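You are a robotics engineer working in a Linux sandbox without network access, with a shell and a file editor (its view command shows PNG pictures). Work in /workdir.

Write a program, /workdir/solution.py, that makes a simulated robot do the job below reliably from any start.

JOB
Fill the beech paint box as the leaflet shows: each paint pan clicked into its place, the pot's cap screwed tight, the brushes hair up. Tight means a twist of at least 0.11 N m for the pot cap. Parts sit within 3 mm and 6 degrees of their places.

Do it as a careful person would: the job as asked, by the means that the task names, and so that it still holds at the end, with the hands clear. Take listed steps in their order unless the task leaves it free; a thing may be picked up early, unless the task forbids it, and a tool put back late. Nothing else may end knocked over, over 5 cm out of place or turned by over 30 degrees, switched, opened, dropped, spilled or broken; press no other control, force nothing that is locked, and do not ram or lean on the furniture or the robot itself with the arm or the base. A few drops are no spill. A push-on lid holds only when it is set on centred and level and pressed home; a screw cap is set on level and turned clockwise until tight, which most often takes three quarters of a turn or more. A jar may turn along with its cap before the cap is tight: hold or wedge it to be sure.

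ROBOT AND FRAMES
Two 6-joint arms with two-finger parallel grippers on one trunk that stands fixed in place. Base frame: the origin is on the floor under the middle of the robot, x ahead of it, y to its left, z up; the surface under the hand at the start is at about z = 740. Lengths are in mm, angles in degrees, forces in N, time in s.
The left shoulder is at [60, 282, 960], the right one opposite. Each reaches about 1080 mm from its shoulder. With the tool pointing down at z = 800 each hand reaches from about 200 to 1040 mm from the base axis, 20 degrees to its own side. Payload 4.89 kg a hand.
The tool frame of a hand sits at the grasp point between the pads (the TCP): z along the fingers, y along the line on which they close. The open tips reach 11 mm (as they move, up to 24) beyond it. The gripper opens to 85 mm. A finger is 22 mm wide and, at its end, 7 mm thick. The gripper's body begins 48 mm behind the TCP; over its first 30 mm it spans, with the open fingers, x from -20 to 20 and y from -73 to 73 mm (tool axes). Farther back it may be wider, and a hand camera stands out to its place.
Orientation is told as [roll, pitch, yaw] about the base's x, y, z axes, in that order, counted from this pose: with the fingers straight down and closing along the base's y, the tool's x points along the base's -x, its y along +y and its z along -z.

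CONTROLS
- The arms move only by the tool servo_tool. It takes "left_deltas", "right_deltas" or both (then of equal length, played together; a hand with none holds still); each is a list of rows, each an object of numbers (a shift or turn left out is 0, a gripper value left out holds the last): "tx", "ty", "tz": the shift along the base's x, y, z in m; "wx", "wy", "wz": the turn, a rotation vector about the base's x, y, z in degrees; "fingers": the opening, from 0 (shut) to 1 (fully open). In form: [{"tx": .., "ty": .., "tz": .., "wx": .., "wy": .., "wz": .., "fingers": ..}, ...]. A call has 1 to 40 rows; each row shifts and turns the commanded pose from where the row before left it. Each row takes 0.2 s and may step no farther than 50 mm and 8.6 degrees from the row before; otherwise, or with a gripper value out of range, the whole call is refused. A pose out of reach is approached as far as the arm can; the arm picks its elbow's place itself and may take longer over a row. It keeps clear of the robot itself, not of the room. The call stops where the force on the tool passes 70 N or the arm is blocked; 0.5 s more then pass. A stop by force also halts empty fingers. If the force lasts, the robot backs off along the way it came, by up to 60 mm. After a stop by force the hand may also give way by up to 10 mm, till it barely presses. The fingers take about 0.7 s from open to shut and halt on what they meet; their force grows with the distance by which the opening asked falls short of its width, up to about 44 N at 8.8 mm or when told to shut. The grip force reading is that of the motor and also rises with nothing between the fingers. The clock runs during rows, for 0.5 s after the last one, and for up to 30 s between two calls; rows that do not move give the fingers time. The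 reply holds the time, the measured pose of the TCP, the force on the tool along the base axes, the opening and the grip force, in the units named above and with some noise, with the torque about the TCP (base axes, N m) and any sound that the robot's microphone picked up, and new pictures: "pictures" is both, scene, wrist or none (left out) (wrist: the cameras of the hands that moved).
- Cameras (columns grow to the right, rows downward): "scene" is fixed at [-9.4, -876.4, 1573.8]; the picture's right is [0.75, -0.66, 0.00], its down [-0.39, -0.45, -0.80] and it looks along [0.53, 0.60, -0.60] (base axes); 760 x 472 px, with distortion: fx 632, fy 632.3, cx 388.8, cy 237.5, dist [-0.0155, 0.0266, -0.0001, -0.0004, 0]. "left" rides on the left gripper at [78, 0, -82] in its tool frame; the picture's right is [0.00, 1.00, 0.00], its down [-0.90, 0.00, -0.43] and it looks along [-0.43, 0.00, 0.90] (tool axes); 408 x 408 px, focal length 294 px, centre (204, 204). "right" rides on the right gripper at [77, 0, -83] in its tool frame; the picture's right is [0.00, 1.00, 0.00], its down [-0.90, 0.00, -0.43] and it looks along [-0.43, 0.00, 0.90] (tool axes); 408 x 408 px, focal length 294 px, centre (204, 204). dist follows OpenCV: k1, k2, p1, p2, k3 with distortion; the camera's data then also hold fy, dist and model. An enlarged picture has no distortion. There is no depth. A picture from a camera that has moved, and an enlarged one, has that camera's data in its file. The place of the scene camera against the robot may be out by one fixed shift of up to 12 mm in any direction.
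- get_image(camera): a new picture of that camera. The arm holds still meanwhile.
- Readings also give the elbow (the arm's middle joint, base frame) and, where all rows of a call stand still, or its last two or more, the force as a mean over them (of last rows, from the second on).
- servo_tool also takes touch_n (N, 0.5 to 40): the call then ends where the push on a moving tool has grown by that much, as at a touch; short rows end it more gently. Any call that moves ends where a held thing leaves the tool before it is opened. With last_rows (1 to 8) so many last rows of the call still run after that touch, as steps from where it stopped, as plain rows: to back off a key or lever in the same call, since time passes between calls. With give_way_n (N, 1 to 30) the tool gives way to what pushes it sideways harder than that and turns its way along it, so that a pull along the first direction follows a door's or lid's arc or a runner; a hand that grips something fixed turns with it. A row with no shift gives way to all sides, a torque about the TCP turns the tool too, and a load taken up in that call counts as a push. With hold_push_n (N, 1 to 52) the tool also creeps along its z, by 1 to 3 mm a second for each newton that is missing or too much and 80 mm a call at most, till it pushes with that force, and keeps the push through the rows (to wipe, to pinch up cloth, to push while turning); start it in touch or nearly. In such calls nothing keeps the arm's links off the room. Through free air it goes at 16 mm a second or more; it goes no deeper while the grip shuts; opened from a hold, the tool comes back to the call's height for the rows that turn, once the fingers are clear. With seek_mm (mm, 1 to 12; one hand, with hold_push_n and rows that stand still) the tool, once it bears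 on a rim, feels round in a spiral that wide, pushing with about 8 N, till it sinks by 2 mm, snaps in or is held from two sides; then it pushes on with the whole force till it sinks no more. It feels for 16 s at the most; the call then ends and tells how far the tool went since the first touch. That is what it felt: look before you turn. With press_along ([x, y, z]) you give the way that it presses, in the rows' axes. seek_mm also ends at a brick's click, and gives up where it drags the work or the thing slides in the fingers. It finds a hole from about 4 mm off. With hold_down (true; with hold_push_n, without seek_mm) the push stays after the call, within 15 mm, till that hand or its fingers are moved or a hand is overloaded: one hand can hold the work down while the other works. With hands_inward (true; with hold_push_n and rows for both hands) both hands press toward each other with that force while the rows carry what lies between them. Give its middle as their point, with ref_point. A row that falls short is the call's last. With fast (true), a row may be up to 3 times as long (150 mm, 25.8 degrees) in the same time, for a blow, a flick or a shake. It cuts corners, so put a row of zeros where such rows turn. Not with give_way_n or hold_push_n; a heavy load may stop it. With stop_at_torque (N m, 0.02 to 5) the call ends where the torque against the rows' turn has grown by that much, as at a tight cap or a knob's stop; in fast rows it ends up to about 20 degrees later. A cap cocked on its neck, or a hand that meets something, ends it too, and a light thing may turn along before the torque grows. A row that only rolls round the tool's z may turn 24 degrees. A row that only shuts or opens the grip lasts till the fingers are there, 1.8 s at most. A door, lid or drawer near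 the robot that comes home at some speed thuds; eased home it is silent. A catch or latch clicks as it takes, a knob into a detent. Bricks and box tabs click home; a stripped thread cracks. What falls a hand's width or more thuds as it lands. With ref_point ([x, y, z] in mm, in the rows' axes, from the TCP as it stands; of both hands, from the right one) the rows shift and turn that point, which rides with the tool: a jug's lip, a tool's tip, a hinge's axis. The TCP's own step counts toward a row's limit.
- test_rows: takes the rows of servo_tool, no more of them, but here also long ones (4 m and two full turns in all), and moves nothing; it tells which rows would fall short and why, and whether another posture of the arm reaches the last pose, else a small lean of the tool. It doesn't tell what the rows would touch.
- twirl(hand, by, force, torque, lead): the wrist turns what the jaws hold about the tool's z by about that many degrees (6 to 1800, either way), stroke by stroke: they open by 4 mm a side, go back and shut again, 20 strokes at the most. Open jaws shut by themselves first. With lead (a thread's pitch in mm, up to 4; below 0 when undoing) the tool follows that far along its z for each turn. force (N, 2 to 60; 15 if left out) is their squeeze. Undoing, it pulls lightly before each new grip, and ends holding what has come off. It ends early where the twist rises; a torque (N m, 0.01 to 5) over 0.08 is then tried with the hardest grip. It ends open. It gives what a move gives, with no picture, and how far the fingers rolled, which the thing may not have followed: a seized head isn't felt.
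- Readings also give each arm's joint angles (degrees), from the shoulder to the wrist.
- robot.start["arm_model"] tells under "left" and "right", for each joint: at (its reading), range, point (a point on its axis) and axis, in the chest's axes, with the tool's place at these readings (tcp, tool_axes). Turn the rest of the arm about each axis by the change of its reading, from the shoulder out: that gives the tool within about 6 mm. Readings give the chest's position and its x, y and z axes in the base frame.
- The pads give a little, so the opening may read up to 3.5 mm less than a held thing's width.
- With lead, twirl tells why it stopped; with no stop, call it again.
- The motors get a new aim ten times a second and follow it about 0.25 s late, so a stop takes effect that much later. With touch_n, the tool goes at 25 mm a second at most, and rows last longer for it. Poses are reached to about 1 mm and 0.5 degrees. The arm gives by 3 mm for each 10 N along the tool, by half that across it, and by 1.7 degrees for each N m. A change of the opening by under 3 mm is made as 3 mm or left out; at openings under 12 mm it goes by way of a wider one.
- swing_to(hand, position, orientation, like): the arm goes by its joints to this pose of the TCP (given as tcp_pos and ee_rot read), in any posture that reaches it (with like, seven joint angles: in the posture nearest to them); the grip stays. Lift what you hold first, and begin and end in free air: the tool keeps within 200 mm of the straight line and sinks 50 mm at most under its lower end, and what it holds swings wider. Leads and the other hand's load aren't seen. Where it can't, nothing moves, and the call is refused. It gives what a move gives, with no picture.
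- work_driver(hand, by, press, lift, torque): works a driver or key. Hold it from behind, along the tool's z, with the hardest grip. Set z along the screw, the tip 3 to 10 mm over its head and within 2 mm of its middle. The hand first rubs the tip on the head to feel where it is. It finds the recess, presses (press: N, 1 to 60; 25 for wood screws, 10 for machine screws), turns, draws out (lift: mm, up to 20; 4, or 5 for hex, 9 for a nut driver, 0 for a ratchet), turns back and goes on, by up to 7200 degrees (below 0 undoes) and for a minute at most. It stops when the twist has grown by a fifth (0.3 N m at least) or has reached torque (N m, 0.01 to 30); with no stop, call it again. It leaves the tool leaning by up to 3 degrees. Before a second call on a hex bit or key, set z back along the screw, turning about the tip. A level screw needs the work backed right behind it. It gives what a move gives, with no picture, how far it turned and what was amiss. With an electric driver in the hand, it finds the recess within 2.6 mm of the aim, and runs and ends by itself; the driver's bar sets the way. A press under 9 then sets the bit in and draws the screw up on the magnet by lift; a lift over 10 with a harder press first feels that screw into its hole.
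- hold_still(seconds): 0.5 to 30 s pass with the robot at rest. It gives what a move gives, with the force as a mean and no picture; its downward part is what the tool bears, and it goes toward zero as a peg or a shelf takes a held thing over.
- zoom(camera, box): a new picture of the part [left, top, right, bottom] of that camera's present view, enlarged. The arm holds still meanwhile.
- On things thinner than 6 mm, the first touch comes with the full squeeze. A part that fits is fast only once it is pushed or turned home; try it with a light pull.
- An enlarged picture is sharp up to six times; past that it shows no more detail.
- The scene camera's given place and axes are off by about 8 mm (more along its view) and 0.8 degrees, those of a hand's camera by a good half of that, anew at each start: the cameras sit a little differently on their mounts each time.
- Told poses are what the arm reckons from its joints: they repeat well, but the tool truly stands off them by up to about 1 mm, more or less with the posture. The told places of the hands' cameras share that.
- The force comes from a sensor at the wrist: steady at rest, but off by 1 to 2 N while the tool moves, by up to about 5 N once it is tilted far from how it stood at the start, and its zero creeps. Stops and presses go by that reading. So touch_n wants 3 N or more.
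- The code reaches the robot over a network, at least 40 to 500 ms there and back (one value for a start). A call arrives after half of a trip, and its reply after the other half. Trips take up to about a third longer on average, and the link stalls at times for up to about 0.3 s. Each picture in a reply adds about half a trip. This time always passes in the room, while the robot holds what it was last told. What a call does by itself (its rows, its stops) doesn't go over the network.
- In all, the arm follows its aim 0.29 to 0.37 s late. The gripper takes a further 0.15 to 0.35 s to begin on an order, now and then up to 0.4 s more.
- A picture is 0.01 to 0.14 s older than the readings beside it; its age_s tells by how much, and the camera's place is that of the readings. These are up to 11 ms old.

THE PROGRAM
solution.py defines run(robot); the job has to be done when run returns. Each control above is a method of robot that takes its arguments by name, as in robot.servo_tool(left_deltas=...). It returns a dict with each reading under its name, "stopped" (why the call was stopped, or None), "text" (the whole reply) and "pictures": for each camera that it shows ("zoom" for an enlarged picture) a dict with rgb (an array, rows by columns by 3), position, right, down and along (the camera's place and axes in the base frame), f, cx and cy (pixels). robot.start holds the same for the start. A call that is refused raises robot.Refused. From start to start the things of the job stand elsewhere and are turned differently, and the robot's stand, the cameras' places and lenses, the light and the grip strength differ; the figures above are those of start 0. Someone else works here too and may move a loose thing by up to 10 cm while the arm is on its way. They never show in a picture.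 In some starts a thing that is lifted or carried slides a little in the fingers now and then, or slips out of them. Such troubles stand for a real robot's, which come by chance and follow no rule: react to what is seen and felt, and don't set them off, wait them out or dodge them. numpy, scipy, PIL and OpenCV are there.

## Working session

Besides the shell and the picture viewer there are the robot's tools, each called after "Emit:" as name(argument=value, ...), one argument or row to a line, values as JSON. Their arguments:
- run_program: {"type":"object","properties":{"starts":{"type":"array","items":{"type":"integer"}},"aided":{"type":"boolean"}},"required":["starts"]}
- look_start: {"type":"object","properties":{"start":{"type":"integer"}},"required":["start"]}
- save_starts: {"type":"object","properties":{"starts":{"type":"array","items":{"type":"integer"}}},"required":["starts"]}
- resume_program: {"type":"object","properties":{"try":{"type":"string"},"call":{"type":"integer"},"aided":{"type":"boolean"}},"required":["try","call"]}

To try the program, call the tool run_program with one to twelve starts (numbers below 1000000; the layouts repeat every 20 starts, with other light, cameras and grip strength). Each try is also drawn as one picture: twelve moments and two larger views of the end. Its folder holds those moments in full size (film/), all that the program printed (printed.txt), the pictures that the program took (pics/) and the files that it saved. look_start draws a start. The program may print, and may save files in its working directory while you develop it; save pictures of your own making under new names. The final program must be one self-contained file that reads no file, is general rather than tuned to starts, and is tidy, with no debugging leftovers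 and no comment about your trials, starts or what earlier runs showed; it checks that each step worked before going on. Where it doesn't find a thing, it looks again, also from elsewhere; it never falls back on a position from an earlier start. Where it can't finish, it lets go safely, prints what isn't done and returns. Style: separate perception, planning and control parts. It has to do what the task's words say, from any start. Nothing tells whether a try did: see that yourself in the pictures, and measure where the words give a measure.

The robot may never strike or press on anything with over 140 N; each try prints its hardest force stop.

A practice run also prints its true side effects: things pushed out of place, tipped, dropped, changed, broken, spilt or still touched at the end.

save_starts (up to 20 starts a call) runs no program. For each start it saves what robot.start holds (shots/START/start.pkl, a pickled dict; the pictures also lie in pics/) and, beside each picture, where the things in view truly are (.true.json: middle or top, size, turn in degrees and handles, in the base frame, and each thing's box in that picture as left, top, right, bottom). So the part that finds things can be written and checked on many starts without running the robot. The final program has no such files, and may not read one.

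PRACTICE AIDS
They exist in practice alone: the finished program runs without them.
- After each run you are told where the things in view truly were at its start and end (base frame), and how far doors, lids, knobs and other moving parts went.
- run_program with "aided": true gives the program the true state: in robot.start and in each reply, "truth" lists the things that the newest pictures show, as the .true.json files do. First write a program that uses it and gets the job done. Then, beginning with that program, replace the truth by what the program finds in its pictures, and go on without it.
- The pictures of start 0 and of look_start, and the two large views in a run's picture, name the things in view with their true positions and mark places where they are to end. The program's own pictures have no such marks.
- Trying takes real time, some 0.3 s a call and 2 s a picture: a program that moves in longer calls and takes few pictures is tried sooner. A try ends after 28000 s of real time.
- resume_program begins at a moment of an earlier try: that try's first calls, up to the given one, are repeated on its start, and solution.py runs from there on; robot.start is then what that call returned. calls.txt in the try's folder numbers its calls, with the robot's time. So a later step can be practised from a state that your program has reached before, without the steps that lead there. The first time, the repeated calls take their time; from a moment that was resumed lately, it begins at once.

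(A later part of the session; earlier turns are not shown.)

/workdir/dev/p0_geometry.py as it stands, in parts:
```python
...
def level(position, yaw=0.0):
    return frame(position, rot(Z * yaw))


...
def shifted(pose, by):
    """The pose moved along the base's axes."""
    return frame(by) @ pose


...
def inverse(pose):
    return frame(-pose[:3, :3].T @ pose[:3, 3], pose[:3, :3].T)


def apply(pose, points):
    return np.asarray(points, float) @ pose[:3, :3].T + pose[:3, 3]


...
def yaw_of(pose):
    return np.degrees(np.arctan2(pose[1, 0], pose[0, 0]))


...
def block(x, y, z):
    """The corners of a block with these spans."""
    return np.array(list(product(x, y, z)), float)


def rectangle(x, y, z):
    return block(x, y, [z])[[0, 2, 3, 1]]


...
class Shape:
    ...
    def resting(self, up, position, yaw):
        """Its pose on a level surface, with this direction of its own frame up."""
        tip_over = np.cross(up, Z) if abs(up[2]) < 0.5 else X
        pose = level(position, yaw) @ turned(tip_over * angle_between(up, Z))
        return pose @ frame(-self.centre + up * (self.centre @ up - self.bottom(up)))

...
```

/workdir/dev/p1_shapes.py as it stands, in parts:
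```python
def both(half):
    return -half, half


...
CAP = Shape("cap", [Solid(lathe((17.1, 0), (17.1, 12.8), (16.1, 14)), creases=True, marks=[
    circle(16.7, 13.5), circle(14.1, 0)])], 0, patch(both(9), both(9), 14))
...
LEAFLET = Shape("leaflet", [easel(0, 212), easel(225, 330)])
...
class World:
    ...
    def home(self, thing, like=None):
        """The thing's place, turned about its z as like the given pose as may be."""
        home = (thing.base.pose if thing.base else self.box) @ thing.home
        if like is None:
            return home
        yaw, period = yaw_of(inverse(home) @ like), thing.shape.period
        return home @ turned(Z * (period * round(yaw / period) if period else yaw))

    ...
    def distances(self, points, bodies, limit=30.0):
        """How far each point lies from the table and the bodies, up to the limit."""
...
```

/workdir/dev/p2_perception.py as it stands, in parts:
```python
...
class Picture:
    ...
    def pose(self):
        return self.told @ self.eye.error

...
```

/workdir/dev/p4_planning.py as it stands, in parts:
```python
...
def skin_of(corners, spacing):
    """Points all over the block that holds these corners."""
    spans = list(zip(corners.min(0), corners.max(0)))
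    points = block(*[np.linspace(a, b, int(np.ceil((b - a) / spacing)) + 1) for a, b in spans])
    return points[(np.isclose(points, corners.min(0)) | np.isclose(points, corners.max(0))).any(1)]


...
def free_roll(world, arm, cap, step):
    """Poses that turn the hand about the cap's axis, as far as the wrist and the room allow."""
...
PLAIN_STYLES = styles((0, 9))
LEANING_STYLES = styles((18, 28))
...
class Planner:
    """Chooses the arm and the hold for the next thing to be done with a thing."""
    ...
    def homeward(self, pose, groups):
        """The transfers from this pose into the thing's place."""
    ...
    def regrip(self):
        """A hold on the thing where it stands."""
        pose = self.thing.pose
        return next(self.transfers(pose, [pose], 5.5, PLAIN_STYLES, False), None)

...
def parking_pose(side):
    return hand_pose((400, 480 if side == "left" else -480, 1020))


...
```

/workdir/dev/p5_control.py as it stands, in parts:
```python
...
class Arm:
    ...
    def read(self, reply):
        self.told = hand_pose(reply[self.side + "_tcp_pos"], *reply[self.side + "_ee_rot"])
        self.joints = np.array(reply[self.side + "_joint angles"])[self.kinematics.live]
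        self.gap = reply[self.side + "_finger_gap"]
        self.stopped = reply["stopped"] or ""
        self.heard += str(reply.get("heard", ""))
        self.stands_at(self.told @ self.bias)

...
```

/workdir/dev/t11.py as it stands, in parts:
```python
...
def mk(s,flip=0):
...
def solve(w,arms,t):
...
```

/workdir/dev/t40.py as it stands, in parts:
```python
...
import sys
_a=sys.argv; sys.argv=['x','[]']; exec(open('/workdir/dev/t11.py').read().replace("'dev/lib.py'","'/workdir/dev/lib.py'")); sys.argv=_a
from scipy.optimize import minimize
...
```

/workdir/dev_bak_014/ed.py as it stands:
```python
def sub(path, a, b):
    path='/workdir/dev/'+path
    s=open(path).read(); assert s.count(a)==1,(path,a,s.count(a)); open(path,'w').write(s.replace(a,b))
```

```bash
cd /workdir; python3 - <<'EOF'
s=open('dev/t11.py').read()
import re
s=re.sub(r'LF=\{.*\}',"LF={0:(892.,-30.,-1.),1:(832.,-178.,-1.),2:(756.,-30.,2.),3:(732.,26.,-2.5),4:(752.,-18.,-1.),5:(756.,-34.,0.5),6:(748.,138.,0.5),7:(748.,110.,2.),8:(748.,-178.,0.5),9:(848.,90.,0.5),10:(824.,86.,-8.5),11:(752,170,.5),12:(808.,74.,0.5),13:(852.,-98.,0.5),14:(896.,42.,0.5),15:(892.,-62.,2.),16:(812.,146.,0.5),17:(752.,-46.,0.5),18:(808.,18.,-1.),19:(860.,86.,0.5)}",s)
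open('dev/t11.py','w').write(s)
EOF
cat > dev/t60.py <<'EOF'
# shifted box: is there a plan for every thing?
import sys
_a=sys.argv; sys.argv=['x','[]']; exec(open('/workdir/dev/t11.py').read()); sys.argv=_a
def gap_to_leaflet(w): return w.distances(apply(w.box,skin_of(block(both(125),both(76.5),(15,16)),10)),[(LEAFLET,w.leaflet,0.)],200).min()
for s in range(20):
    w,_=mk(s); pts=apply(w.box,rectangle(both(125),both(76.5),0)); print(s,round(apply(inverse(w.leaflet),pts)[:,0].max()),round(yaw_of(w.box)),end='; ')
print()
for s in eval(sys.argv[1]):
  for gap in eval(sys.argv[2]):
    w,arms=mk(s,0); pts=apply(w.box,rectangle(both(125),both(76.5),0)); g=-apply(inverse(w.leaflet),pts)[:,0].max()
    if g-gap>100: continue
    w.box=shifted(w.box,X*(g-gap)); bad=[]
    for t in w.things: t.pose=None
    for t in w.things:
        ok=False
        for place in ([430,-330,740],[430,350,740]):
          for yaw in (0,90):
            if not ok:
                t.pose=t.shape.resting(X,[*place[:2],751.5],yaw) if t.shape.slender else level(place,yaw)
                pl=Planner(w,arms,t); ok=any(pl.homeward(t.pose,PLAIN_STYLES)) or any(pl.homeward(t.pose,LEANING_STYLES))
        t.pose=w.home(t); t.done=True
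        if t.shape is CAP and ok:
            tr=Planner(w,arms,t).regrip(); a=tr.arm; a.pose=t.pose@tr.hold; a.joints=a.kinematics.solve(a.pose); a.gap=34
            n=len(free_roll(w,a,t,-6))+len(free_roll(w,a,t,6)); 
            if n<20: bad.append(f'roll{n*6}')
            a.pose=parking_pose(a.side); a.joints=a.kinematics.solve(a.pose)
        if not ok: bad.append(t.name)
    print(s,'gap',gap,'shift',round(g-gap),'yaw',round(yaw_of(w.box)),bad,flush=True)
EOF
(OMP_NUM_THREADS=1 python3 dev/t60.py "range(0,10)" "(40,20,5)" > /tmp/a.txt &  OMP_NUM_THREADS=1 python3 dev/t60.py "range(10,20)" "(40,20,5)" > /tmp/b.txt; wait); cat /tmp/a.txt; tail -n +2 /tmp/b.txt
```

```text
0 -110 101; 1 -71 -89; 2 -29 -162; 3 -63 -90; 4 -154 -16; 5 -116 -64; 6 -193 179; 7 -152 -5; 8 -180 -91; 9 -37 -18; 10 -30 -93; 11 -61 -84; 12 -231 -7; 13 -78 -78; 14 -100 -92; 15 -74 -90; 16 -102 -94; 17 -252 -82; 18 -93 -90; 19 -199 -41; 
0 gap 40 shift 70 yaw 101 []
0 gap 20 shift 90 yaw 101 []
1 gap 40 shift 31 yaw -89 []
1 gap 20 shift 51 yaw -89 ['eraser']
1 gap 5 shift 66 yaw -89 ['eraser']
2 gap 40 shift -11 yaw -162 []
2 gap 20 shift 9 yaw -162 []
2 gap 5 shift 24 yaw -162 []
3 gap 40 shift 23 yaw -90 []
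3 gap 20 shift 43 yaw -90 []
3 gap 5 shift 58 yaw -90 ['eraser']
5 gap 40 shift 76 yaw -64 []
5 gap 20 shift 96 yaw -64 []
9 gap 40 shift -3 yaw -18 []
9 gap 20 shift 17 yaw -18 []
9 gap 5 shift 32 yaw -18 []
10 gap 40 shift -10 yaw -93 []
10 gap 20 shift 10 yaw -93 []
10 gap 5 shift 25 yaw -93 ['eraser']
11 gap 40 shift 21 yaw -84 []
11 gap 20 shift 41 yaw -84 []
11 gap 5 shift 56 yaw -84 ['eraser']
13 gap 40 shift 38 yaw -78 []
13 gap 20 shift 58 yaw -78 []
13 gap 5 shift 73 yaw -78 []
14 gap 40 shift 60 yaw -92 []
14 gap 20 shift 80 yaw -92 []
14 gap 5 shift 95 yaw -92 ['eraser']
15 gap 40 shift 34 yaw -90 []
15 gap 20 shift 54 yaw -90 ['eraser']
15 gap 5 shift 69 yaw -90 ['eraser']
16 gap 40 shift 62 yaw -94 []
16 gap 20 shift 82 yaw -94 []
16 gap 5 shift 97 yaw -94 ['eraser']
18 gap 40 shift 53 yaw -90 []
18 gap 20 shift 73 yaw -90 ['eraser']
18 gap 5 shift 88 yaw -90 ['eraser']
```

```bash
cd /workdir; for s in 8 16 18 19; do echo "== $s"; grep -v "judge\|view_box\|stock" runs/022_start$s/log.txt | grep -B3 -A1 "TROUBLE" | cut -c1-175; done
```

```text
== 8
[433s p144] plan brown pan left True [  0.    0.   28.4 180.   -0.    0. ] 30 [442.68 -51.39 766.25]
[435s p145] lying brown pan 0.84 [ 0.51 -0.07  0.38  0.    0.15  0.11]
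[442s p145] gripped [615.6, 41.4, 769.2] [0.2, 0.1, -45.5] F [0.9, 0.7, 0.8] M [-0.11, 0.09, 0.02] gap 0.0 24.0 |  
[445s p145] TROUBLE brown pan the fingers did not get hold of it
[447s p148] find brown pan [616.34  41.11 758.06] 105
--
[656s p203] firmer 13.4 [521.3, -168.1, 798.0] [0.1, 0.0, 88.8] F [0.1, 0.0, 2.4] M [0.01, -0.05, 0.0] gap 36.1 39.6 | stopped in row 3 (right hand): the force on the tool cha
[661s p203] sought 1.2 [518.3, -168.6, 785.8] [-0.3, -0.1, 88.3] F [-1.1, 0.0, 2.1] M [-0.01, -0.11, 0.0] gap 36.1 40.3 | stopped in row 3 (right hand): it sank and bears agai
[664s p204] seated 0.34 282 [ 0.57  0.29 -0.    0.24 -0.   -0.08] [ 0.6  -0.    0.25]
[664s p204] TROUBLE pot it does not sit in its place
[666s p207] find pot [ 519.17 -167.49  770.06] 20
== 16
[668s p212] grip 0.69 208 [ 0.    0.37  0.   -0.01  0.    0.  ] [  -0.31    0.16   28.74 -127.27 -127.27    0.02]
[672s p213] load 0.4 0.33 [-0.    0.33  0.   -0.   -0.    0.  ]
[672s p214] box 0.98 621 [ 0.14 -0.1  -0.38  0.16  0.02  0.03]
[672s p214] TROUBLE cap it slid in the fingers
[681s p214] set down [593.1, -88.2, 769.2] [0.0, -0.4, -99.1] F [0.1, 0.3, 0.2] M [-0.04, 0.0, -0.02] gap 34.0 41.3 | stopped in row 15 (right hand): the force on the tool cha
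--
[920s p251] grip 0.32 170 [-0.  -0.  -1.9  0.   0.   0. ] [-48.17   0.16  43.49   0.   116.64  -0.  ]
[927s p252] load 0.52 4.39 [ 0.01 -0.    4.39 -0.    0.   -0.  ]
[927s p253] box 0.96 1095 [ 0.28 -0.12 -0.01 -0.01 -0.01  0.04]
[927s p253] TROUBLE green brush it slid in the fingers
[938s p253] set down [699.3, -130.0, 774.2] [0.1, -26.3, 93.4] F [0.6, 1.7, -0.5] M [-0.15, 0.03, 0.05] gap 8.4 42.0 | stopped in row 15 (right hand): the force on the tool ch
--
[955s p258] grip 0.2 169 [-0.    0.   -1.96  0.    0.    0.  ] [-48.17   0.16  44.04   0.   116.98  -0.  ]
[962s p259] load 0.21 2.25 [-0.   -0.   -2.25  0.    0.    0.  ]
[962s p260] box 0.95 1086 [ 0.41 -0.07  0.05  0.08 -0.03 -0.05]
[962s p260] TROUBLE green brush it slid in the fingers
[974s p260] set down [699.1, -128.6, 773.0] [0.0, -26.9, 93.3] F [0.4, 1.6, 0.5] M [-0.16, 0.05, 0.05] gap 8.4 42.0 | stopped in row 15 (right hand): the force on the tool cha
== 18
[402s p120] gripped [506.9, 67.7, 768.0] [-0.1, -0.5, -4.3] F [0.2, -0.1, 0.9] M [0.02, 0.01, 0.01] gap 30.0 32.5 |  
[402s p121] grip 0.74 211 [-0.73 -0.   -0.   -0.    0.01 -0.  ] [ -0.53  -0.08  27.89 180.     0.    -0.49]
[406s p121] slip [543.1, 93.8, 827.3] [-0.3, -0.1, 35.1] F [0.2, -0.3, -0.1] M [0.05, 0.02, -0.01] gap 0.0 23.7 | stopped in row 6 (left hand): the held thing left the tool; t
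[406s p121] TROUBLE teal pan it slipped out of the fingers
[409s p124] find teal pan [543.48  94.04 757.56] 105
--
[482s p141] checkpoint 288 green pan
[482s p141] plan green pan left True [  0.    0.   28.4   0.  180.    0. ] 30 [592.26 108.03 765.88]
[485s p142] lying green pan 0.02 [1.68 5.04 0.   0.   0.   0.  ]
[485s p142] TROUBLE green pan it is not where it was
[488s p145] find green pan [434.85 209.3  757.56] 105
--
[742s p205] grip 0.41 90 [ 0.35 -0.    0.    0.    0.    0.  ] [  -0.33   -0.57   30.1    -0.   -179.99    0.  ]
[748s p206] load 0.22 0.8 [-0.8  0.   0.  -0.   0.  -0. ]
[748s p207] box 0.94 912 [-0.3  -0.65 -0.29 -0.13 -0.07 -0.32]
[748s p207] TROUBLE eraser it slid in the fingers
[758s p207] set down [467.3, 0.0, 771.7] [0.3, 0.2, -0.7] F [-1.1, -0.4, 1.6] M [0.01, -0.16, 0.0] gap 16.3 33.1 | stopped in row 15 (right hand): the force on the tool change
--
[828s p226] grip 0.8 263 [ 0.    0.45 -0.   -0.03  0.    0.  ] [   1.5    -0.57   37.7  -127.18 -127.18    0.21]
[834s p227] load 0.23 2.47 [-0.    2.47  0.    0.01  0.    0.  ]
[834s p228] box 0.98 581 [ 0.21  0.34 -0.16 -0.01 -0.02  0.04]
[834s p228] TROUBLE pot it slid in the fingers
[844s p228] set down [551.6, -362.9, 780.2] [-0.3, -0.1, -77.4] F [-0.9, -0.6, 2.0] M [0.1, -0.11, -0.01] gap 36.0 32.8 | stopped in row 14 (right hand): the force on the tool
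--
[889s p240] grip 0.66 209 [-0.    0.2   0.   -0.01 -0.   -0.  ] [   0.24   -0.57   28.41 -127.17 -127.17    0.23]
[893s p241] load 0.57 2.23 [ 0.    2.23  0.   -0.   -0.   -0.  ]
[893s p242] box 0.98 634 [ 0.59  0.05 -0.34  0.1  -0.01 -0.  ]
[893s p242] TROUBLE cap it slid in the fingers
[902s p242] set down [599.3, -195.5, 770.7] [-0.3, -0.2, -99.0] F [-0.9, -0.3, 1.8] M [0.04, -0.13, -0.02] gap 34.4 33.1 | stopped in row 14 (right hand): the force on the too
--
[1032s p251] stroke 56 j6 -165 h -0.7 [667.7, -57.0, 809.5] [-1.0, -0.2, -175.4] F [-0.7, 0.0, 0.9] M [0.03, -0.09, -0.2] gap 34.0 32.8 | stopped in row 3 (right hand): the to
[1035s p251] stroke 14 j6 -158 h -0.9 [667.9, -56.3, 809.3] [-0.6, -0.3, 178.2] F [-1.6, -0.8, 1.4] M [0.0, -0.18, 0.02] gap 34.0 32.5 | stopped in row 6 (right hand): the tor
[1038s p252] seated 0.28 201 [ 0.24 -0.73 -0.    0.08  0.04 -0.03] [ 0.78 -0.    0.09]
[1038s p252] TROUBLE cap it does not sit in its place
[1041s p255] find cap [670.23 -56.57 789.56] 20
== 19
[362s p133] gripped [572.8, 433.1, 769.1] [0.3, -0.3, -5.6] F [-0.6, 0.2, 0.5] M [-0.02, -0.08, 0.01] gap 30.0 38.0 |  
[362s p134] grip 0.69 211 [-0.19 -0.    0.    0.    0.    0.  ] [  -1.      0.1    28.68 -180.      0.      0.22]
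[366s p134] slip [480.0, 269.4, 832.7] [-0.1, -0.4, -27.9] F [-0.2, 0.3, -0.4] M [-0.02, -0.03, 0.0] gap 0.0 27.7 | stopped in row 8 (left hand): the held thing left the tool;
[366s p134] TROUBLE green pan it slipped out of the fingers
[368s p137] find green pan [480.85 269.08 757.67] 105
--
[748s p229] grip 0.45 173 [-0.02  0.    0.02 -0.    0.01  0.  ] [-47.03  -0.25  42.91  -0.   116.75   0.  ]
[755s p230] load 0.49 0.0 [-0.  0. -0. -0.  0. -0.]
[755s p231] box 0.56 144 [-0.88 -2.   -0.26  0.02 -0.19 -0.87]
[755s p231] TROUBLE red brush the box is not where it was
[765s p231] set down [655.3, -173.5, 774.4] [0.8, -26.8, 93.4] F [1.3, 1.0, 0.2] M [-0.08, 0.15, 0.03] gap 8.4 37.6 | stopped in row 15 (right hand): the force on the tool cha
```

```bash
cd /workdir; ls; ls dev; wc -l dev/p*.py dev/debug.py; cat dev/build.sh; cat dev/ed.py
```

```text
__pycache__
dev
dev_bak_014
pics
runs
shots
solution.py
start0
viz
_res.py
base.py
boxfit.pkl
build.sh
cols.pkl
debug.py
e.py
ed.py
exp1.py
exp2.py
exp3.py
exp4.py
exp5.py
exp6.py
exp7.py
eye0.pkl
fitbox.py
kin.py
lib.py
mont.py
old1
ortho.py
p0_geometry.py
p1_shapes.py
p2_perception.py
p3_scene.py
p4_planning.py
p5_control.py
p6_job.py
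resume.py
show.py
t1.py
t10.py
t11.py
t12.py
t13.py
t14.py
t15.py
t16.py
t17.py
t18.py
t19.py
t2.py
t20.py
t21.py
t22.py
t23.py
t24.py
t25.py
t26.py
t27.py
t28.py
t29.py
t3.py
t30.py
t31.py
t32.py
t33.py
t4.py
t40.py
t41.py
t42.py
t5.py
t50.py
t51.py
t52.py
t53.py
t54.py
t55.py
t56.py
t57.py
t6.py
t60.py
t7.py
t8.py
t9.py
   251 dev/p0_geometry.py
   227 dev/p1_shapes.py
   323 dev/p2_perception.py
   340 dev/p3_scene.py
   535 dev/p4_planning.py
   394 dev/p5_control.py
   393 dev/p6_job.py
    76 dev/debug.py
  2539 total
#!/bin/bash
# build.sh [extra files...]: concatenates the parts (and extras) into solution.py
cd /workdir; cat dev/p[0-9]_*.py "$@" > solution.py; python3 -m py_compile solution.py && wc -l solution.py
def sub(path, a, b):
    path=path if path.startswith('/') else '/workdir/dev/'+path
    s=open(path).read(); assert s.count(a)==1,(path,a,s.count(a)); open(path,'w').write(s.replace(a,b))
```

```bash
cd /workdir; cat dev/p0*.py dev/p1*.py
```

```text
"""Fill the beech paint box as its leaflet shows.

The file has four parts: geometry (frames, solids, the known shapes of the things),
perception (pictures to poses), planning (poses to safe arm motions) and control
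(the robot calls, and the job itself).  Lengths are in mm and angles in degrees.
"""
from copy import copy
from dataclasses import dataclass, field, replace
from functools import cached_property, lru_cache, partial
from itertools import chain, combinations, product
from operator import attrgetter, itemgetter

import cv2
import numpy as np
from numpy.lib.stride_tricks import sliding_window_view
from scipy.optimize import least_squares, linear_sum_assignment
from scipy.spatial import ConvexHull
from scipy.spatial.transform import Rotation, Slerp

# ======================================================================================
# Geometry
# ======================================================================================

X, Y, Z = np.eye(3)
FINGERS_DOWN = np.diag([-1.0, 1.0, -1.0])
first = itemgetter(0)


def rot(vector):
    """The rotation matrix of a rotation vector in degrees."""
    return cv2.Rodrigues(np.radians(np.asarray(vector, float)))[0]


def rotvec(matrix):
    """The rotation vector, in degrees, of a rotation matrix or a pose."""
    return Rotation.from_matrix(matrix[:3, :3]).as_rotvec(degrees=True)


def frame(position=(0, 0, 0), rotation=np.eye(3)):
    pose = np.eye(4)
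    pose[:3, :3], pose[:3, 3] = rotation, position
    return pose


def level(position, yaw=0.0):
    return frame(position, rot(Z * yaw))


def turned(vector):
    return frame(rotation=rot(vector))


def shifted(pose, by):
    """The pose moved along the base's axes."""
    return frame(by) @ pose


def swivelled(pose, pivot, turn):
    """The pose turned about a point, by a rotation vector along the base's axes."""
    return frame(pivot, rot(turn)) @ shifted(pose, -pivot)


def inverse(pose):
    return frame(-pose[:3, :3].T @ pose[:3, 3], pose[:3, :3].T)


def apply(pose, points):
    return np.asarray(points, float) @ pose[:3, :3].T + pose[:3, 3]


def norm(vectors):
    return np.linalg.norm(vectors, axis=-1)


def unit(vectors):
    return vectors / (norm(vectors)[..., None] + 1e-12)


def yaw_of(pose):
    return np.degrees(np.arctan2(pose[1, 0], pose[0, 0]))


def angle_between(a, b):
    return np.degrees(np.arccos(np.clip(unit(a) @ unit(b), -1, 1)))


def apart(a, b):
    """The level distance between two poses."""
    return norm(a[:2, 3] - b[:2, 3])


def alike(a, b, distance, angle):
    """Whether two poses differ by less than that."""
    return norm(a[:3, 3] - b[:3, 3]) < distance and norm(rotvec(a @ inverse(b))) < angle


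def turn_between(a, b):
    """The least turn that takes one direction to another."""
    return unit(np.cross(a, b)) * angle_between(a, b)


def tilt_of(pose):
    return angle_between(pose[:3, 2], Z)


def upward(pose):
    """The axis of a pose's own frame that points up most."""
    axis = np.argmax(abs(pose[2, :3]))
    return np.eye(3)[axis] * np.sign(pose[2, axis])


def block(x, y, z):
    """The corners of a block with these spans."""
    return np.array(list(product(x, y, z)), float)


def rectangle(x, y, z):
    return block(x, y, [z])[[0, 2, 3, 1]]


def circle(radius, z, centre=(0, 0), count=40):
    angles = np.linspace(0, 2 * np.pi, count, endpoint=False)
    return np.c_[radius * np.cos(angles), radius * np.sin(angles), 0 * angles] + [*centre, z]


def lathe(*profile, count=40):
    """The corners of a round solid, from (radius, z) pairs."""
    return np.vstack([circle(radius, z, count=count) for radius, z in profile])


class Solid:
    """A convex solid, with the edges that a camera can see on it.

    Its outline always counts as an edge; its sharp edges count if it has creases.
    Marks are closed lines on its top or bottom, like the rim of a pocket.
    """

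    def __init__(self, corners, marks=(), creases=False, rounding=0.0, step=2.0):
        self.corners = np.asarray(corners, float)
        self.marks, self.creases, self.rounding, self.step = marks, creases, rounding, step
        self.planes = np.unique(ConvexHull(self.corners).equations.round(4), axis=0)
        self.centre = (self.corners.min(0) + self.corners.max(0)) / 2
        self.radius = norm(self.corners - self.centre).max()

    def distance(self, points):
        """How far the points lie outside at least; below zero they are inside."""
        return (points @ self.planes[:, :3].T + self.planes[:, 3]).max(-1)

    def hides(self, eye, points, margin):
        """Which points the solid, grown by the margin, hides from the eye."""
        hidden = np.zeros(len(points), bool)
        rays = points - eye
        near = norm(np.cross(unit(rays), self.centre - eye)) < self.radius + 2 * abs(margin)
        rate = rays[near] @ self.planes[:, :3].T + 1e-9
        reach = (margin - self.planes[:, :3] @ eye - self.planes[:, 3]) / rate
        enters = np.where(rate < 0, reach, 0).max(1)
        leaves = np.where(rate > 0, reach, 1).min(1)
        hidden[near] = enters < np.minimum(leaves, 1)
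        return hidden

    @cached_property
    def edges(self):
        """Rows of point, direction, the two faces' normals, length and whether it is sharp."""
        corners = self.corners
        if self.rounding:
            ball = unit(block(*[range(-2, 3)] * 3))
            inner = corners - self.rounding * np.sign(corners - self.centre)
            corners = (inner[:, None] + self.rounding * ball).reshape(-1, 3)
        hull, lines = ConvexHull(corners), []
        normals = hull.equations[:, :3]
        for face, neighbours in enumerate(hull.neighbors):
            for opposite, other in enumerate(neighbours):
                cosine = normals[face] @ normals[other]
                if other > face and cosine < 0.9999:
                    a, b = corners[np.delete(hull.simplices[face], opposite)]
                    lines.append((a, b, normals[face], normals[other],
                                  self.creases and cosine < 0.5))
        for mark in self.marks:
            normal = Z * np.sign(mark[0, 2] - self.centre[2])
            lines += [(a, b, normal, normal, True) for a, b in zip(mark, np.roll(mark, 1, 0))]
        rows = []
        for a, b, face, other, sharp in lines:
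            count = int(np.ceil(norm(b - a) / self.step))
            rows += [[*(a + (b - a) * (i + 0.5) / count), *unit(b - a), *face, *other,
                      norm(b - a) / count, sharp] for i in range(count)]
        return np.array(rows)


@dataclass(eq=False)
class Shape:
    """Solids in a frame whose origin lies under the middle of the upright thing."""
    kind: str
    solids: list
    period: float = 360     # it looks the same when turned by this about its z; 0 if round
    face: np.ndarray = None  # points that show its colour
    grasp: np.ndarray = None  # where it is taken, if not by its middle

    @cached_property
    def corners(self):
        return np.vstack([solid.corners for solid in self.solids])

    @cached_property
    def centre(self):
        return (self.corners.min(0) + self.corners.max(0)) / 2

    @cached_property
    def size(self):
        return np.ptp(self.corners, axis=0)

    @cached_property
    def radius(self):
        return norm(self.corners - self.centre).max()

    @property
    def slender(self):
        return bool(self.size[2] > 5 * self.size[0])

    def middle(self, pose):
        return apply(pose, self.centre)

    def lowest(self, pose):
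        return apply(pose, self.corners)[:, 2].min()

    def lowered(self, pose, height):
        """The pose moved up or down until its lowest point is at this height."""
        return shifted(pose, Z * (height - self.lowest(pose)))

    def bottom(self, up):
        """How far its lowest point lies along this direction of its own frame."""
        return (self.corners @ up).min()

    def resting(self, up, position, yaw):
        """Its pose on a level surface, with this direction of its own frame up."""
        tip_over = np.cross(up, Z) if abs(up[2]) < 0.5 else X
        pose = level(position, yaw) @ turned(tip_over * angle_between(up, Z))
        return pose @ frame(-self.centre + up * (self.centre @ up - self.bottom(up)))

    def overturned(self, pose):
        """The poses in which its main solid fills about the same space with another side up."""
        centre = self.solids[0].centre
        return [pose @ swivelled(frame(), centre, axis * angle)
                for axis in (X, Y) for angle in (90, 180, 270)]

    def settled(self, pose):
        """The pose with a round thing's x turned up, and made level if it nearly is."""
        if not self.period:
            pose = pose @ turned(Z * np.degrees(np.arctan2(pose[2, 1], pose[2, 0])))
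        up = pose[:3, :3] @ upward(pose)
        if np.radians(angle_between(up, Z)) * self.radius < 1.2:
            pose = swivelled(pose, self.middle(pose), turn_between(up, Z))
        return pose


def both(half):
    return -half, half


def patch(x, y, z):
    return block(np.linspace(*x, 7), np.linspace(*y, 7), [z])


def brush_shape(kind, tip):
    handle = Solid(lathe((2.8, 0), (4.2, 3), (4.35, 50), (3.9, 87.5), count=24))
    ferrule = Solid(lathe((3.7, 87.5), (3.35, 110), count=16))
    hair = Solid(lathe((3.35, 110), (4.05, 115.3), *tip, count=12))
    face = lathe(*[(1.0, z) for z in range(10, 85, 4)], count=3)
    return Shape(kind, [handle, ferrule, hair], 0, face, Z * 52)


def easel(front, half_width):
    foot = block((front, 520), both(half_width), [0])
    return Solid(np.vstack([foot, block((front + 135, 520), both(half_width), [265])]), step=20)


BOARD_TOP = 20.0
BOX = Shape("paint box", [
    Solid(block(both(125), both(76.5), (0, BOARD_TOP)), creases=True, step=3, marks=[
        rectangle((-25.94, 17.74), (48.75, 68.32), BOARD_TOP),
        rectangle((64.23, 101.76), (15.81, 53.24), BOARD_TOP),
        circle(24.88, BOARD_TOP, (83.02, -35.57))]),
    Solid(block((-114.0, 25.25), (-7.83, 28.89), (BOARD_TOP, 24))),
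    Solid(block((-114.0, 25.25), (-62.87, -26.23), (BOARD_TOP, 24))),
    Solid(block((-120.93, -42.32), (46.71, 72.34), (BOARD_TOP, 46)), creases=True, marks=[
        circle(5.24, 46, (x, 59.64), 24) for x in (-103.16, -60.16)])])
PAN = Shape("pan", [Solid(block(both(9.4), both(14.95), (0.1, 9.9)), creases=True, step=1.2,
                          marks=[rectangle(both(7.95), both(13.5), 10)])],
            180, patch(both(5), both(10), 10))
ERASER = Shape("eraser", [Solid(block(both(21), both(9), (0, 16)), rounding=2)],
               180, patch(both(17), both(6), 16))
DISH = Shape("dish", [Solid(lathe((24, 0), (24, 17), count=60), creases=True, marks=[
    circle(21, 17, count=60)])], 0, circle(22.5, 17))
POT = Shape("pot", [Solid(block(both(18), both(18), (0, 34)), rounding=1.9),
                    Solid(lathe((13.6, 34), (13.6, 44)), creases=True, marks=[circle(10.3, 44)])],
            90, circle(12, 44), Z * 22)
CAP = Shape("cap", [Solid(lathe((17.1, 0), (17.1, 12.8), (16.1, 14)), creases=True, marks=[
    circle(16.7, 13.5), circle(14.1, 0)])], 0, patch(both(9), both(9), 14))
RED_BRUSH = brush_shape("red brush", [(2.6, 124.2), (0.4, 131)])
GREEN_BRUSH = brush_shape("green brush", [(3.7, 128.2)])
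LEAFLET = Shape("leaflet", [easel(0, 212), easel(225, 330)])
BRUSH_REST = Shape("brush rest", [Solid(block((x - 5.5, x + 5.5), both(16), (0, 20)))
                                  for x in (25, 80)])
BRUSH_HEIGHT = 16.0
RESTING_UPS = {PAN: (Z, -Z, X, Y), ERASER: (Z, X), DISH: (Z, -Z, X), POT: (Z, -Z, X),
               CAP: (Z, -Z, X), RED_BRUSH: (X,), GREEN_BRUSH: (X,)}
TRUNK = Shape("trunk", [Solid(lathe((130, 0), (130, 1500), count=12))])
OPEN = 85.0


def tip_reach(gap):
    """How far the finger tips reach beyond the TCP."""
    return np.interp(gap, [0, 8, 17, 30, 38.4, 47.2, 59.2, OPEN],
                     [23.9, 24.2, 24.1, 23.6, 22.6, 21.5, 19.2, 10.8])


@lru_cache(None)
def hand_shape(gap):
    """What a hand's camera sees of it, in the tool frame; the finger tips come first."""
    inner, tip = gap / 2, tip_reach(gap)
    finger = [(11, (inner, inner + 7.5), (tip - 37.5, tip)),
              (7, (inner, inner + 13.5), (tip - 40, tip - 6.5)),
              (14, (inner, inner + 32), (tip - 58, tip - 40)),
              (18, (min(inner, 10), max(inner + 33, 65)), (-92, tip - 50))]
    blocks = [block(both(x), side * np.array(y), z) for x, y, z in finger for side in (1, -1)]
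    palm = block(both(20), both(42), (-95, -47))
    return Shape("hand", [Solid(corners) for corners in blocks + [palm]])


WRIST = [block((-54, -30), both(16), (-123, -79)), block((45, 101), both(16), (-123, -79))]


PAN_SHELL = (-0.05, 0.0, 0.1)


@dataclass(eq=False)
class Thing:
    name: str
    shape: Shape
    tint: tuple             # greenness, warmth and brightness against the table
    home: np.ndarray        # its pose in the frame of the box, or of its base
    depth: float            # how far above its home it meets the rim of its seat
    proud: float = 0.0      # how far above its home it stands until it is clicked or screwed in
    base: "Thing" = None    # the thing that it goes on
    pose: np.ndarray = None
    lost: bool = True       # its pose, if any, is only where it was last
    fast: bool = False      # clicked in or screwed tight
    done: bool = False

    @property
    def entered(self):
        """Under this height above its home it is inside its seat."""
        return (self.proud + self.depth) / 2 + 1


def things_in_order():
    """The leaflet's parts in the order of its steps."""
    paints = {"yellow": (0.47, 1.42, -0.22), "orange": (-0.04, 1.34, -0.38),
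              "red": (-0.64, 1.09, -0.62), "pink": (-0.52, 0.33, -0.02),
              "purple": (-0.60, -0.32, -0.47), "blue": (-0.31, -0.99, -0.55),
              "teal": (0.35, -0.97, -0.38), "green": (0.53, 0.0, -0.64),
              "beige": (0.05, 0.63, -0.07), "brown": (-0.16, 0.61, -0.71),
              "grey": (-0.07, -0.11, -0.20), "black": (-0.07, -0.03, -0.95)}
    slots = [(-44.38 + 22.8 * (k - 2.5), y, 21) for y in (10.53, -44.55) for k in range(6)]
    pans = [Thing(name + " pan", PAN, tint, frame(slot), 3, 1.7)
            for (name, tint), slot in zip(paints.items(), slots)]
    pot = Thing("pot", POT, (-0.04, -0.11, 0.24), frame((83.0, 34.52, 8)), 12)
    return pans + [
        Thing("eraser", ERASER, (-0.29, 0.38, -0.03), frame((-4.1, 58.53, 15)), 5),
        Thing("dish", DISH, (-0.05, 0.01, 0.21), frame((83.02, -35.57, 15)), 5),
        pot,
        Thing("cap", CAP, (-0.04, -0.68, -0.21), frame(35 * Z), 9, 5, pot),
        Thing("red brush", RED_BRUSH, (-0.55, 0.9, -0.65), frame((-103.16, 59.64, 24)), 22),
        Thing("green brush", GREEN_BRUSH, (0.35, -0.35, -0.7), frame((-60.16, 59.64, 24)), 22)]


@dataclass
class World:
    """What is known to stand on the table."""
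    things: list
    table: float = 740.0
    box: np.ndarray = None
    box_doubt: float = 0.0      # how far the box may have been moved since it was seen
    leaflet: np.ndarray = None
    brush_rests: dict = field(default_factory=dict)

    def move_box(self, pose):
        for thing in self.things:
            if thing.done:
                thing.pose = pose @ inverse(self.box) @ thing.pose
        self.box, self.box_doubt = pose, 0.0

    def record(self, thing, pose):
        """Notes where a thing lies; a brush that lies high and level has its rest under it."""
        thing.pose, thing.lost = pose, False
        if thing.shape.slender and abs(pose[2, 2]) < 0.06 \
                and abs(pose[2, 3] - self.table - BRUSH_HEIGHT) < 4:
            self.brush_rests[thing.name] = level(
                (*pose[:2, 3], self.table), np.degrees(np.arctan2(pose[1, 2], pose[0, 2])))

    def home(self, thing, like=None):
        """The thing's place, turned about its z as like the given pose as may be."""
        home = (thing.base.pose if thing.base else self.box) @ thing.home
        if like is None:
            return home
        yaw, period = yaw_of(inverse(home) @ like), thing.shape.period
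        return home @ turned(Z * (period * round(yaw / period) if period else yaw))

    def off_home(self, thing, pose):
        """How far aside from its place the thing's middle is, how far above, how far turned."""
        miss = inverse(self.home(thing, pose)) @ pose
        shift = thing.shape.middle(miss) - thing.shape.centre
        return norm(shift[:2]), shift[2], norm(rotvec(miss))

    def on_seat(self, thing, pose):
        """Whether this pose is the thing's place, but for the last press or turn."""
        aside, above, turn = self.off_home(thing, pose)
        return aside < 2.4 and turn < 6 and above < (thing.entered if thing.proud else 3)

    def at_home(self, thing, pose):
        """Whether this pose is the thing's place, all the way down."""
        return self.on_seat(thing, pose) and not (thing.proud and self.off_home(thing, pose)[1] > 1.2)

    def near_home(self, thing):
        return self.off_home(thing, thing.pose)[0] < 30

    def in_hole(self, thing, pose):
        """Whether this is the pose of a brush with its foot in its hole, upright or not."""
        foot = inverse(self.home(thing)) @ pose
        return thing.shape.slender and norm(foot[:3, 3]) < 4 and tilt_of(foot) < 10

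    def stances(self, thing):
        """The poses that a thing may have in its place; a brush has room to lean."""
        home, leans = self.home(thing, thing.pose), [0 * Z]
        if thing.shape.slender:
            leans += [*circle(2.8, 0, count=8), *circle(4.6, 0, count=14)]
        return [swivelled(home, apply(home, 10 * Z), lean) for lean in leans]

    def parts(self, *without):
        return [(thing.shape, thing.pose, 1.0) for thing in self.things
                if thing.pose is not None and thing not in without]

    def fixtures(self):
        """The box, the leaflet and the brush rest, which runs on between the two brushes."""
        rests = list(self.brush_rests.values())
        rests += [shifted(a, (b - a)[:3, 3] / 2) for a, b in combinations(rests, 2)
                  if apart(a, b) < 60]
        bodies = [(BOX, self.box, 0.0), (LEAFLET, self.leaflet, 8.0)]
        return [body for body in bodies if body[1] is not None] \
            + [(BRUSH_REST, pose, 0.5) for pose in rests]

    def lost_things(self):
        return [thing for thing in self.things if thing.lost]

    def known_bodies(self):
        """What explains a patch in a picture."""
        bodies = self.parts(*self.lost_things()) + self.fixtures()
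        return [(shape, pose, 5.0) for shape, pose, _ in bodies]

    def obstacles(self, *without):
        return self.parts(*without) + self.fixtures() + [(TRUNK, frame(), 0.0)]

    def screens(self, thing):
        """What may hide the thing from a camera."""
        return self.parts(thing, *self.lost_things()) + [(BOX, self.box, -0.5)]

    def distances(self, points, bodies, limit=30.0):
        """How far each point lies from the table and the bodies, up to the limit."""
        least = np.minimum(points[:, 2] - self.table, limit)
        for shape, pose, margin in bodies:
            near = norm(points - shape.middle(pose)) < shape.radius + margin + least
            if near.any():
                local = apply(inverse(pose), points[near])
                for solid in shape.solids:
                    least[near] = np.minimum(least[near], solid.distance(local) - margin)
        return least

    def room(self, points, margins, bodies):
        """By how much, up to 30, the points keep more than their margins from everything."""
        return (self.distances(points, bodies, margins + 30) - margins).min()
```

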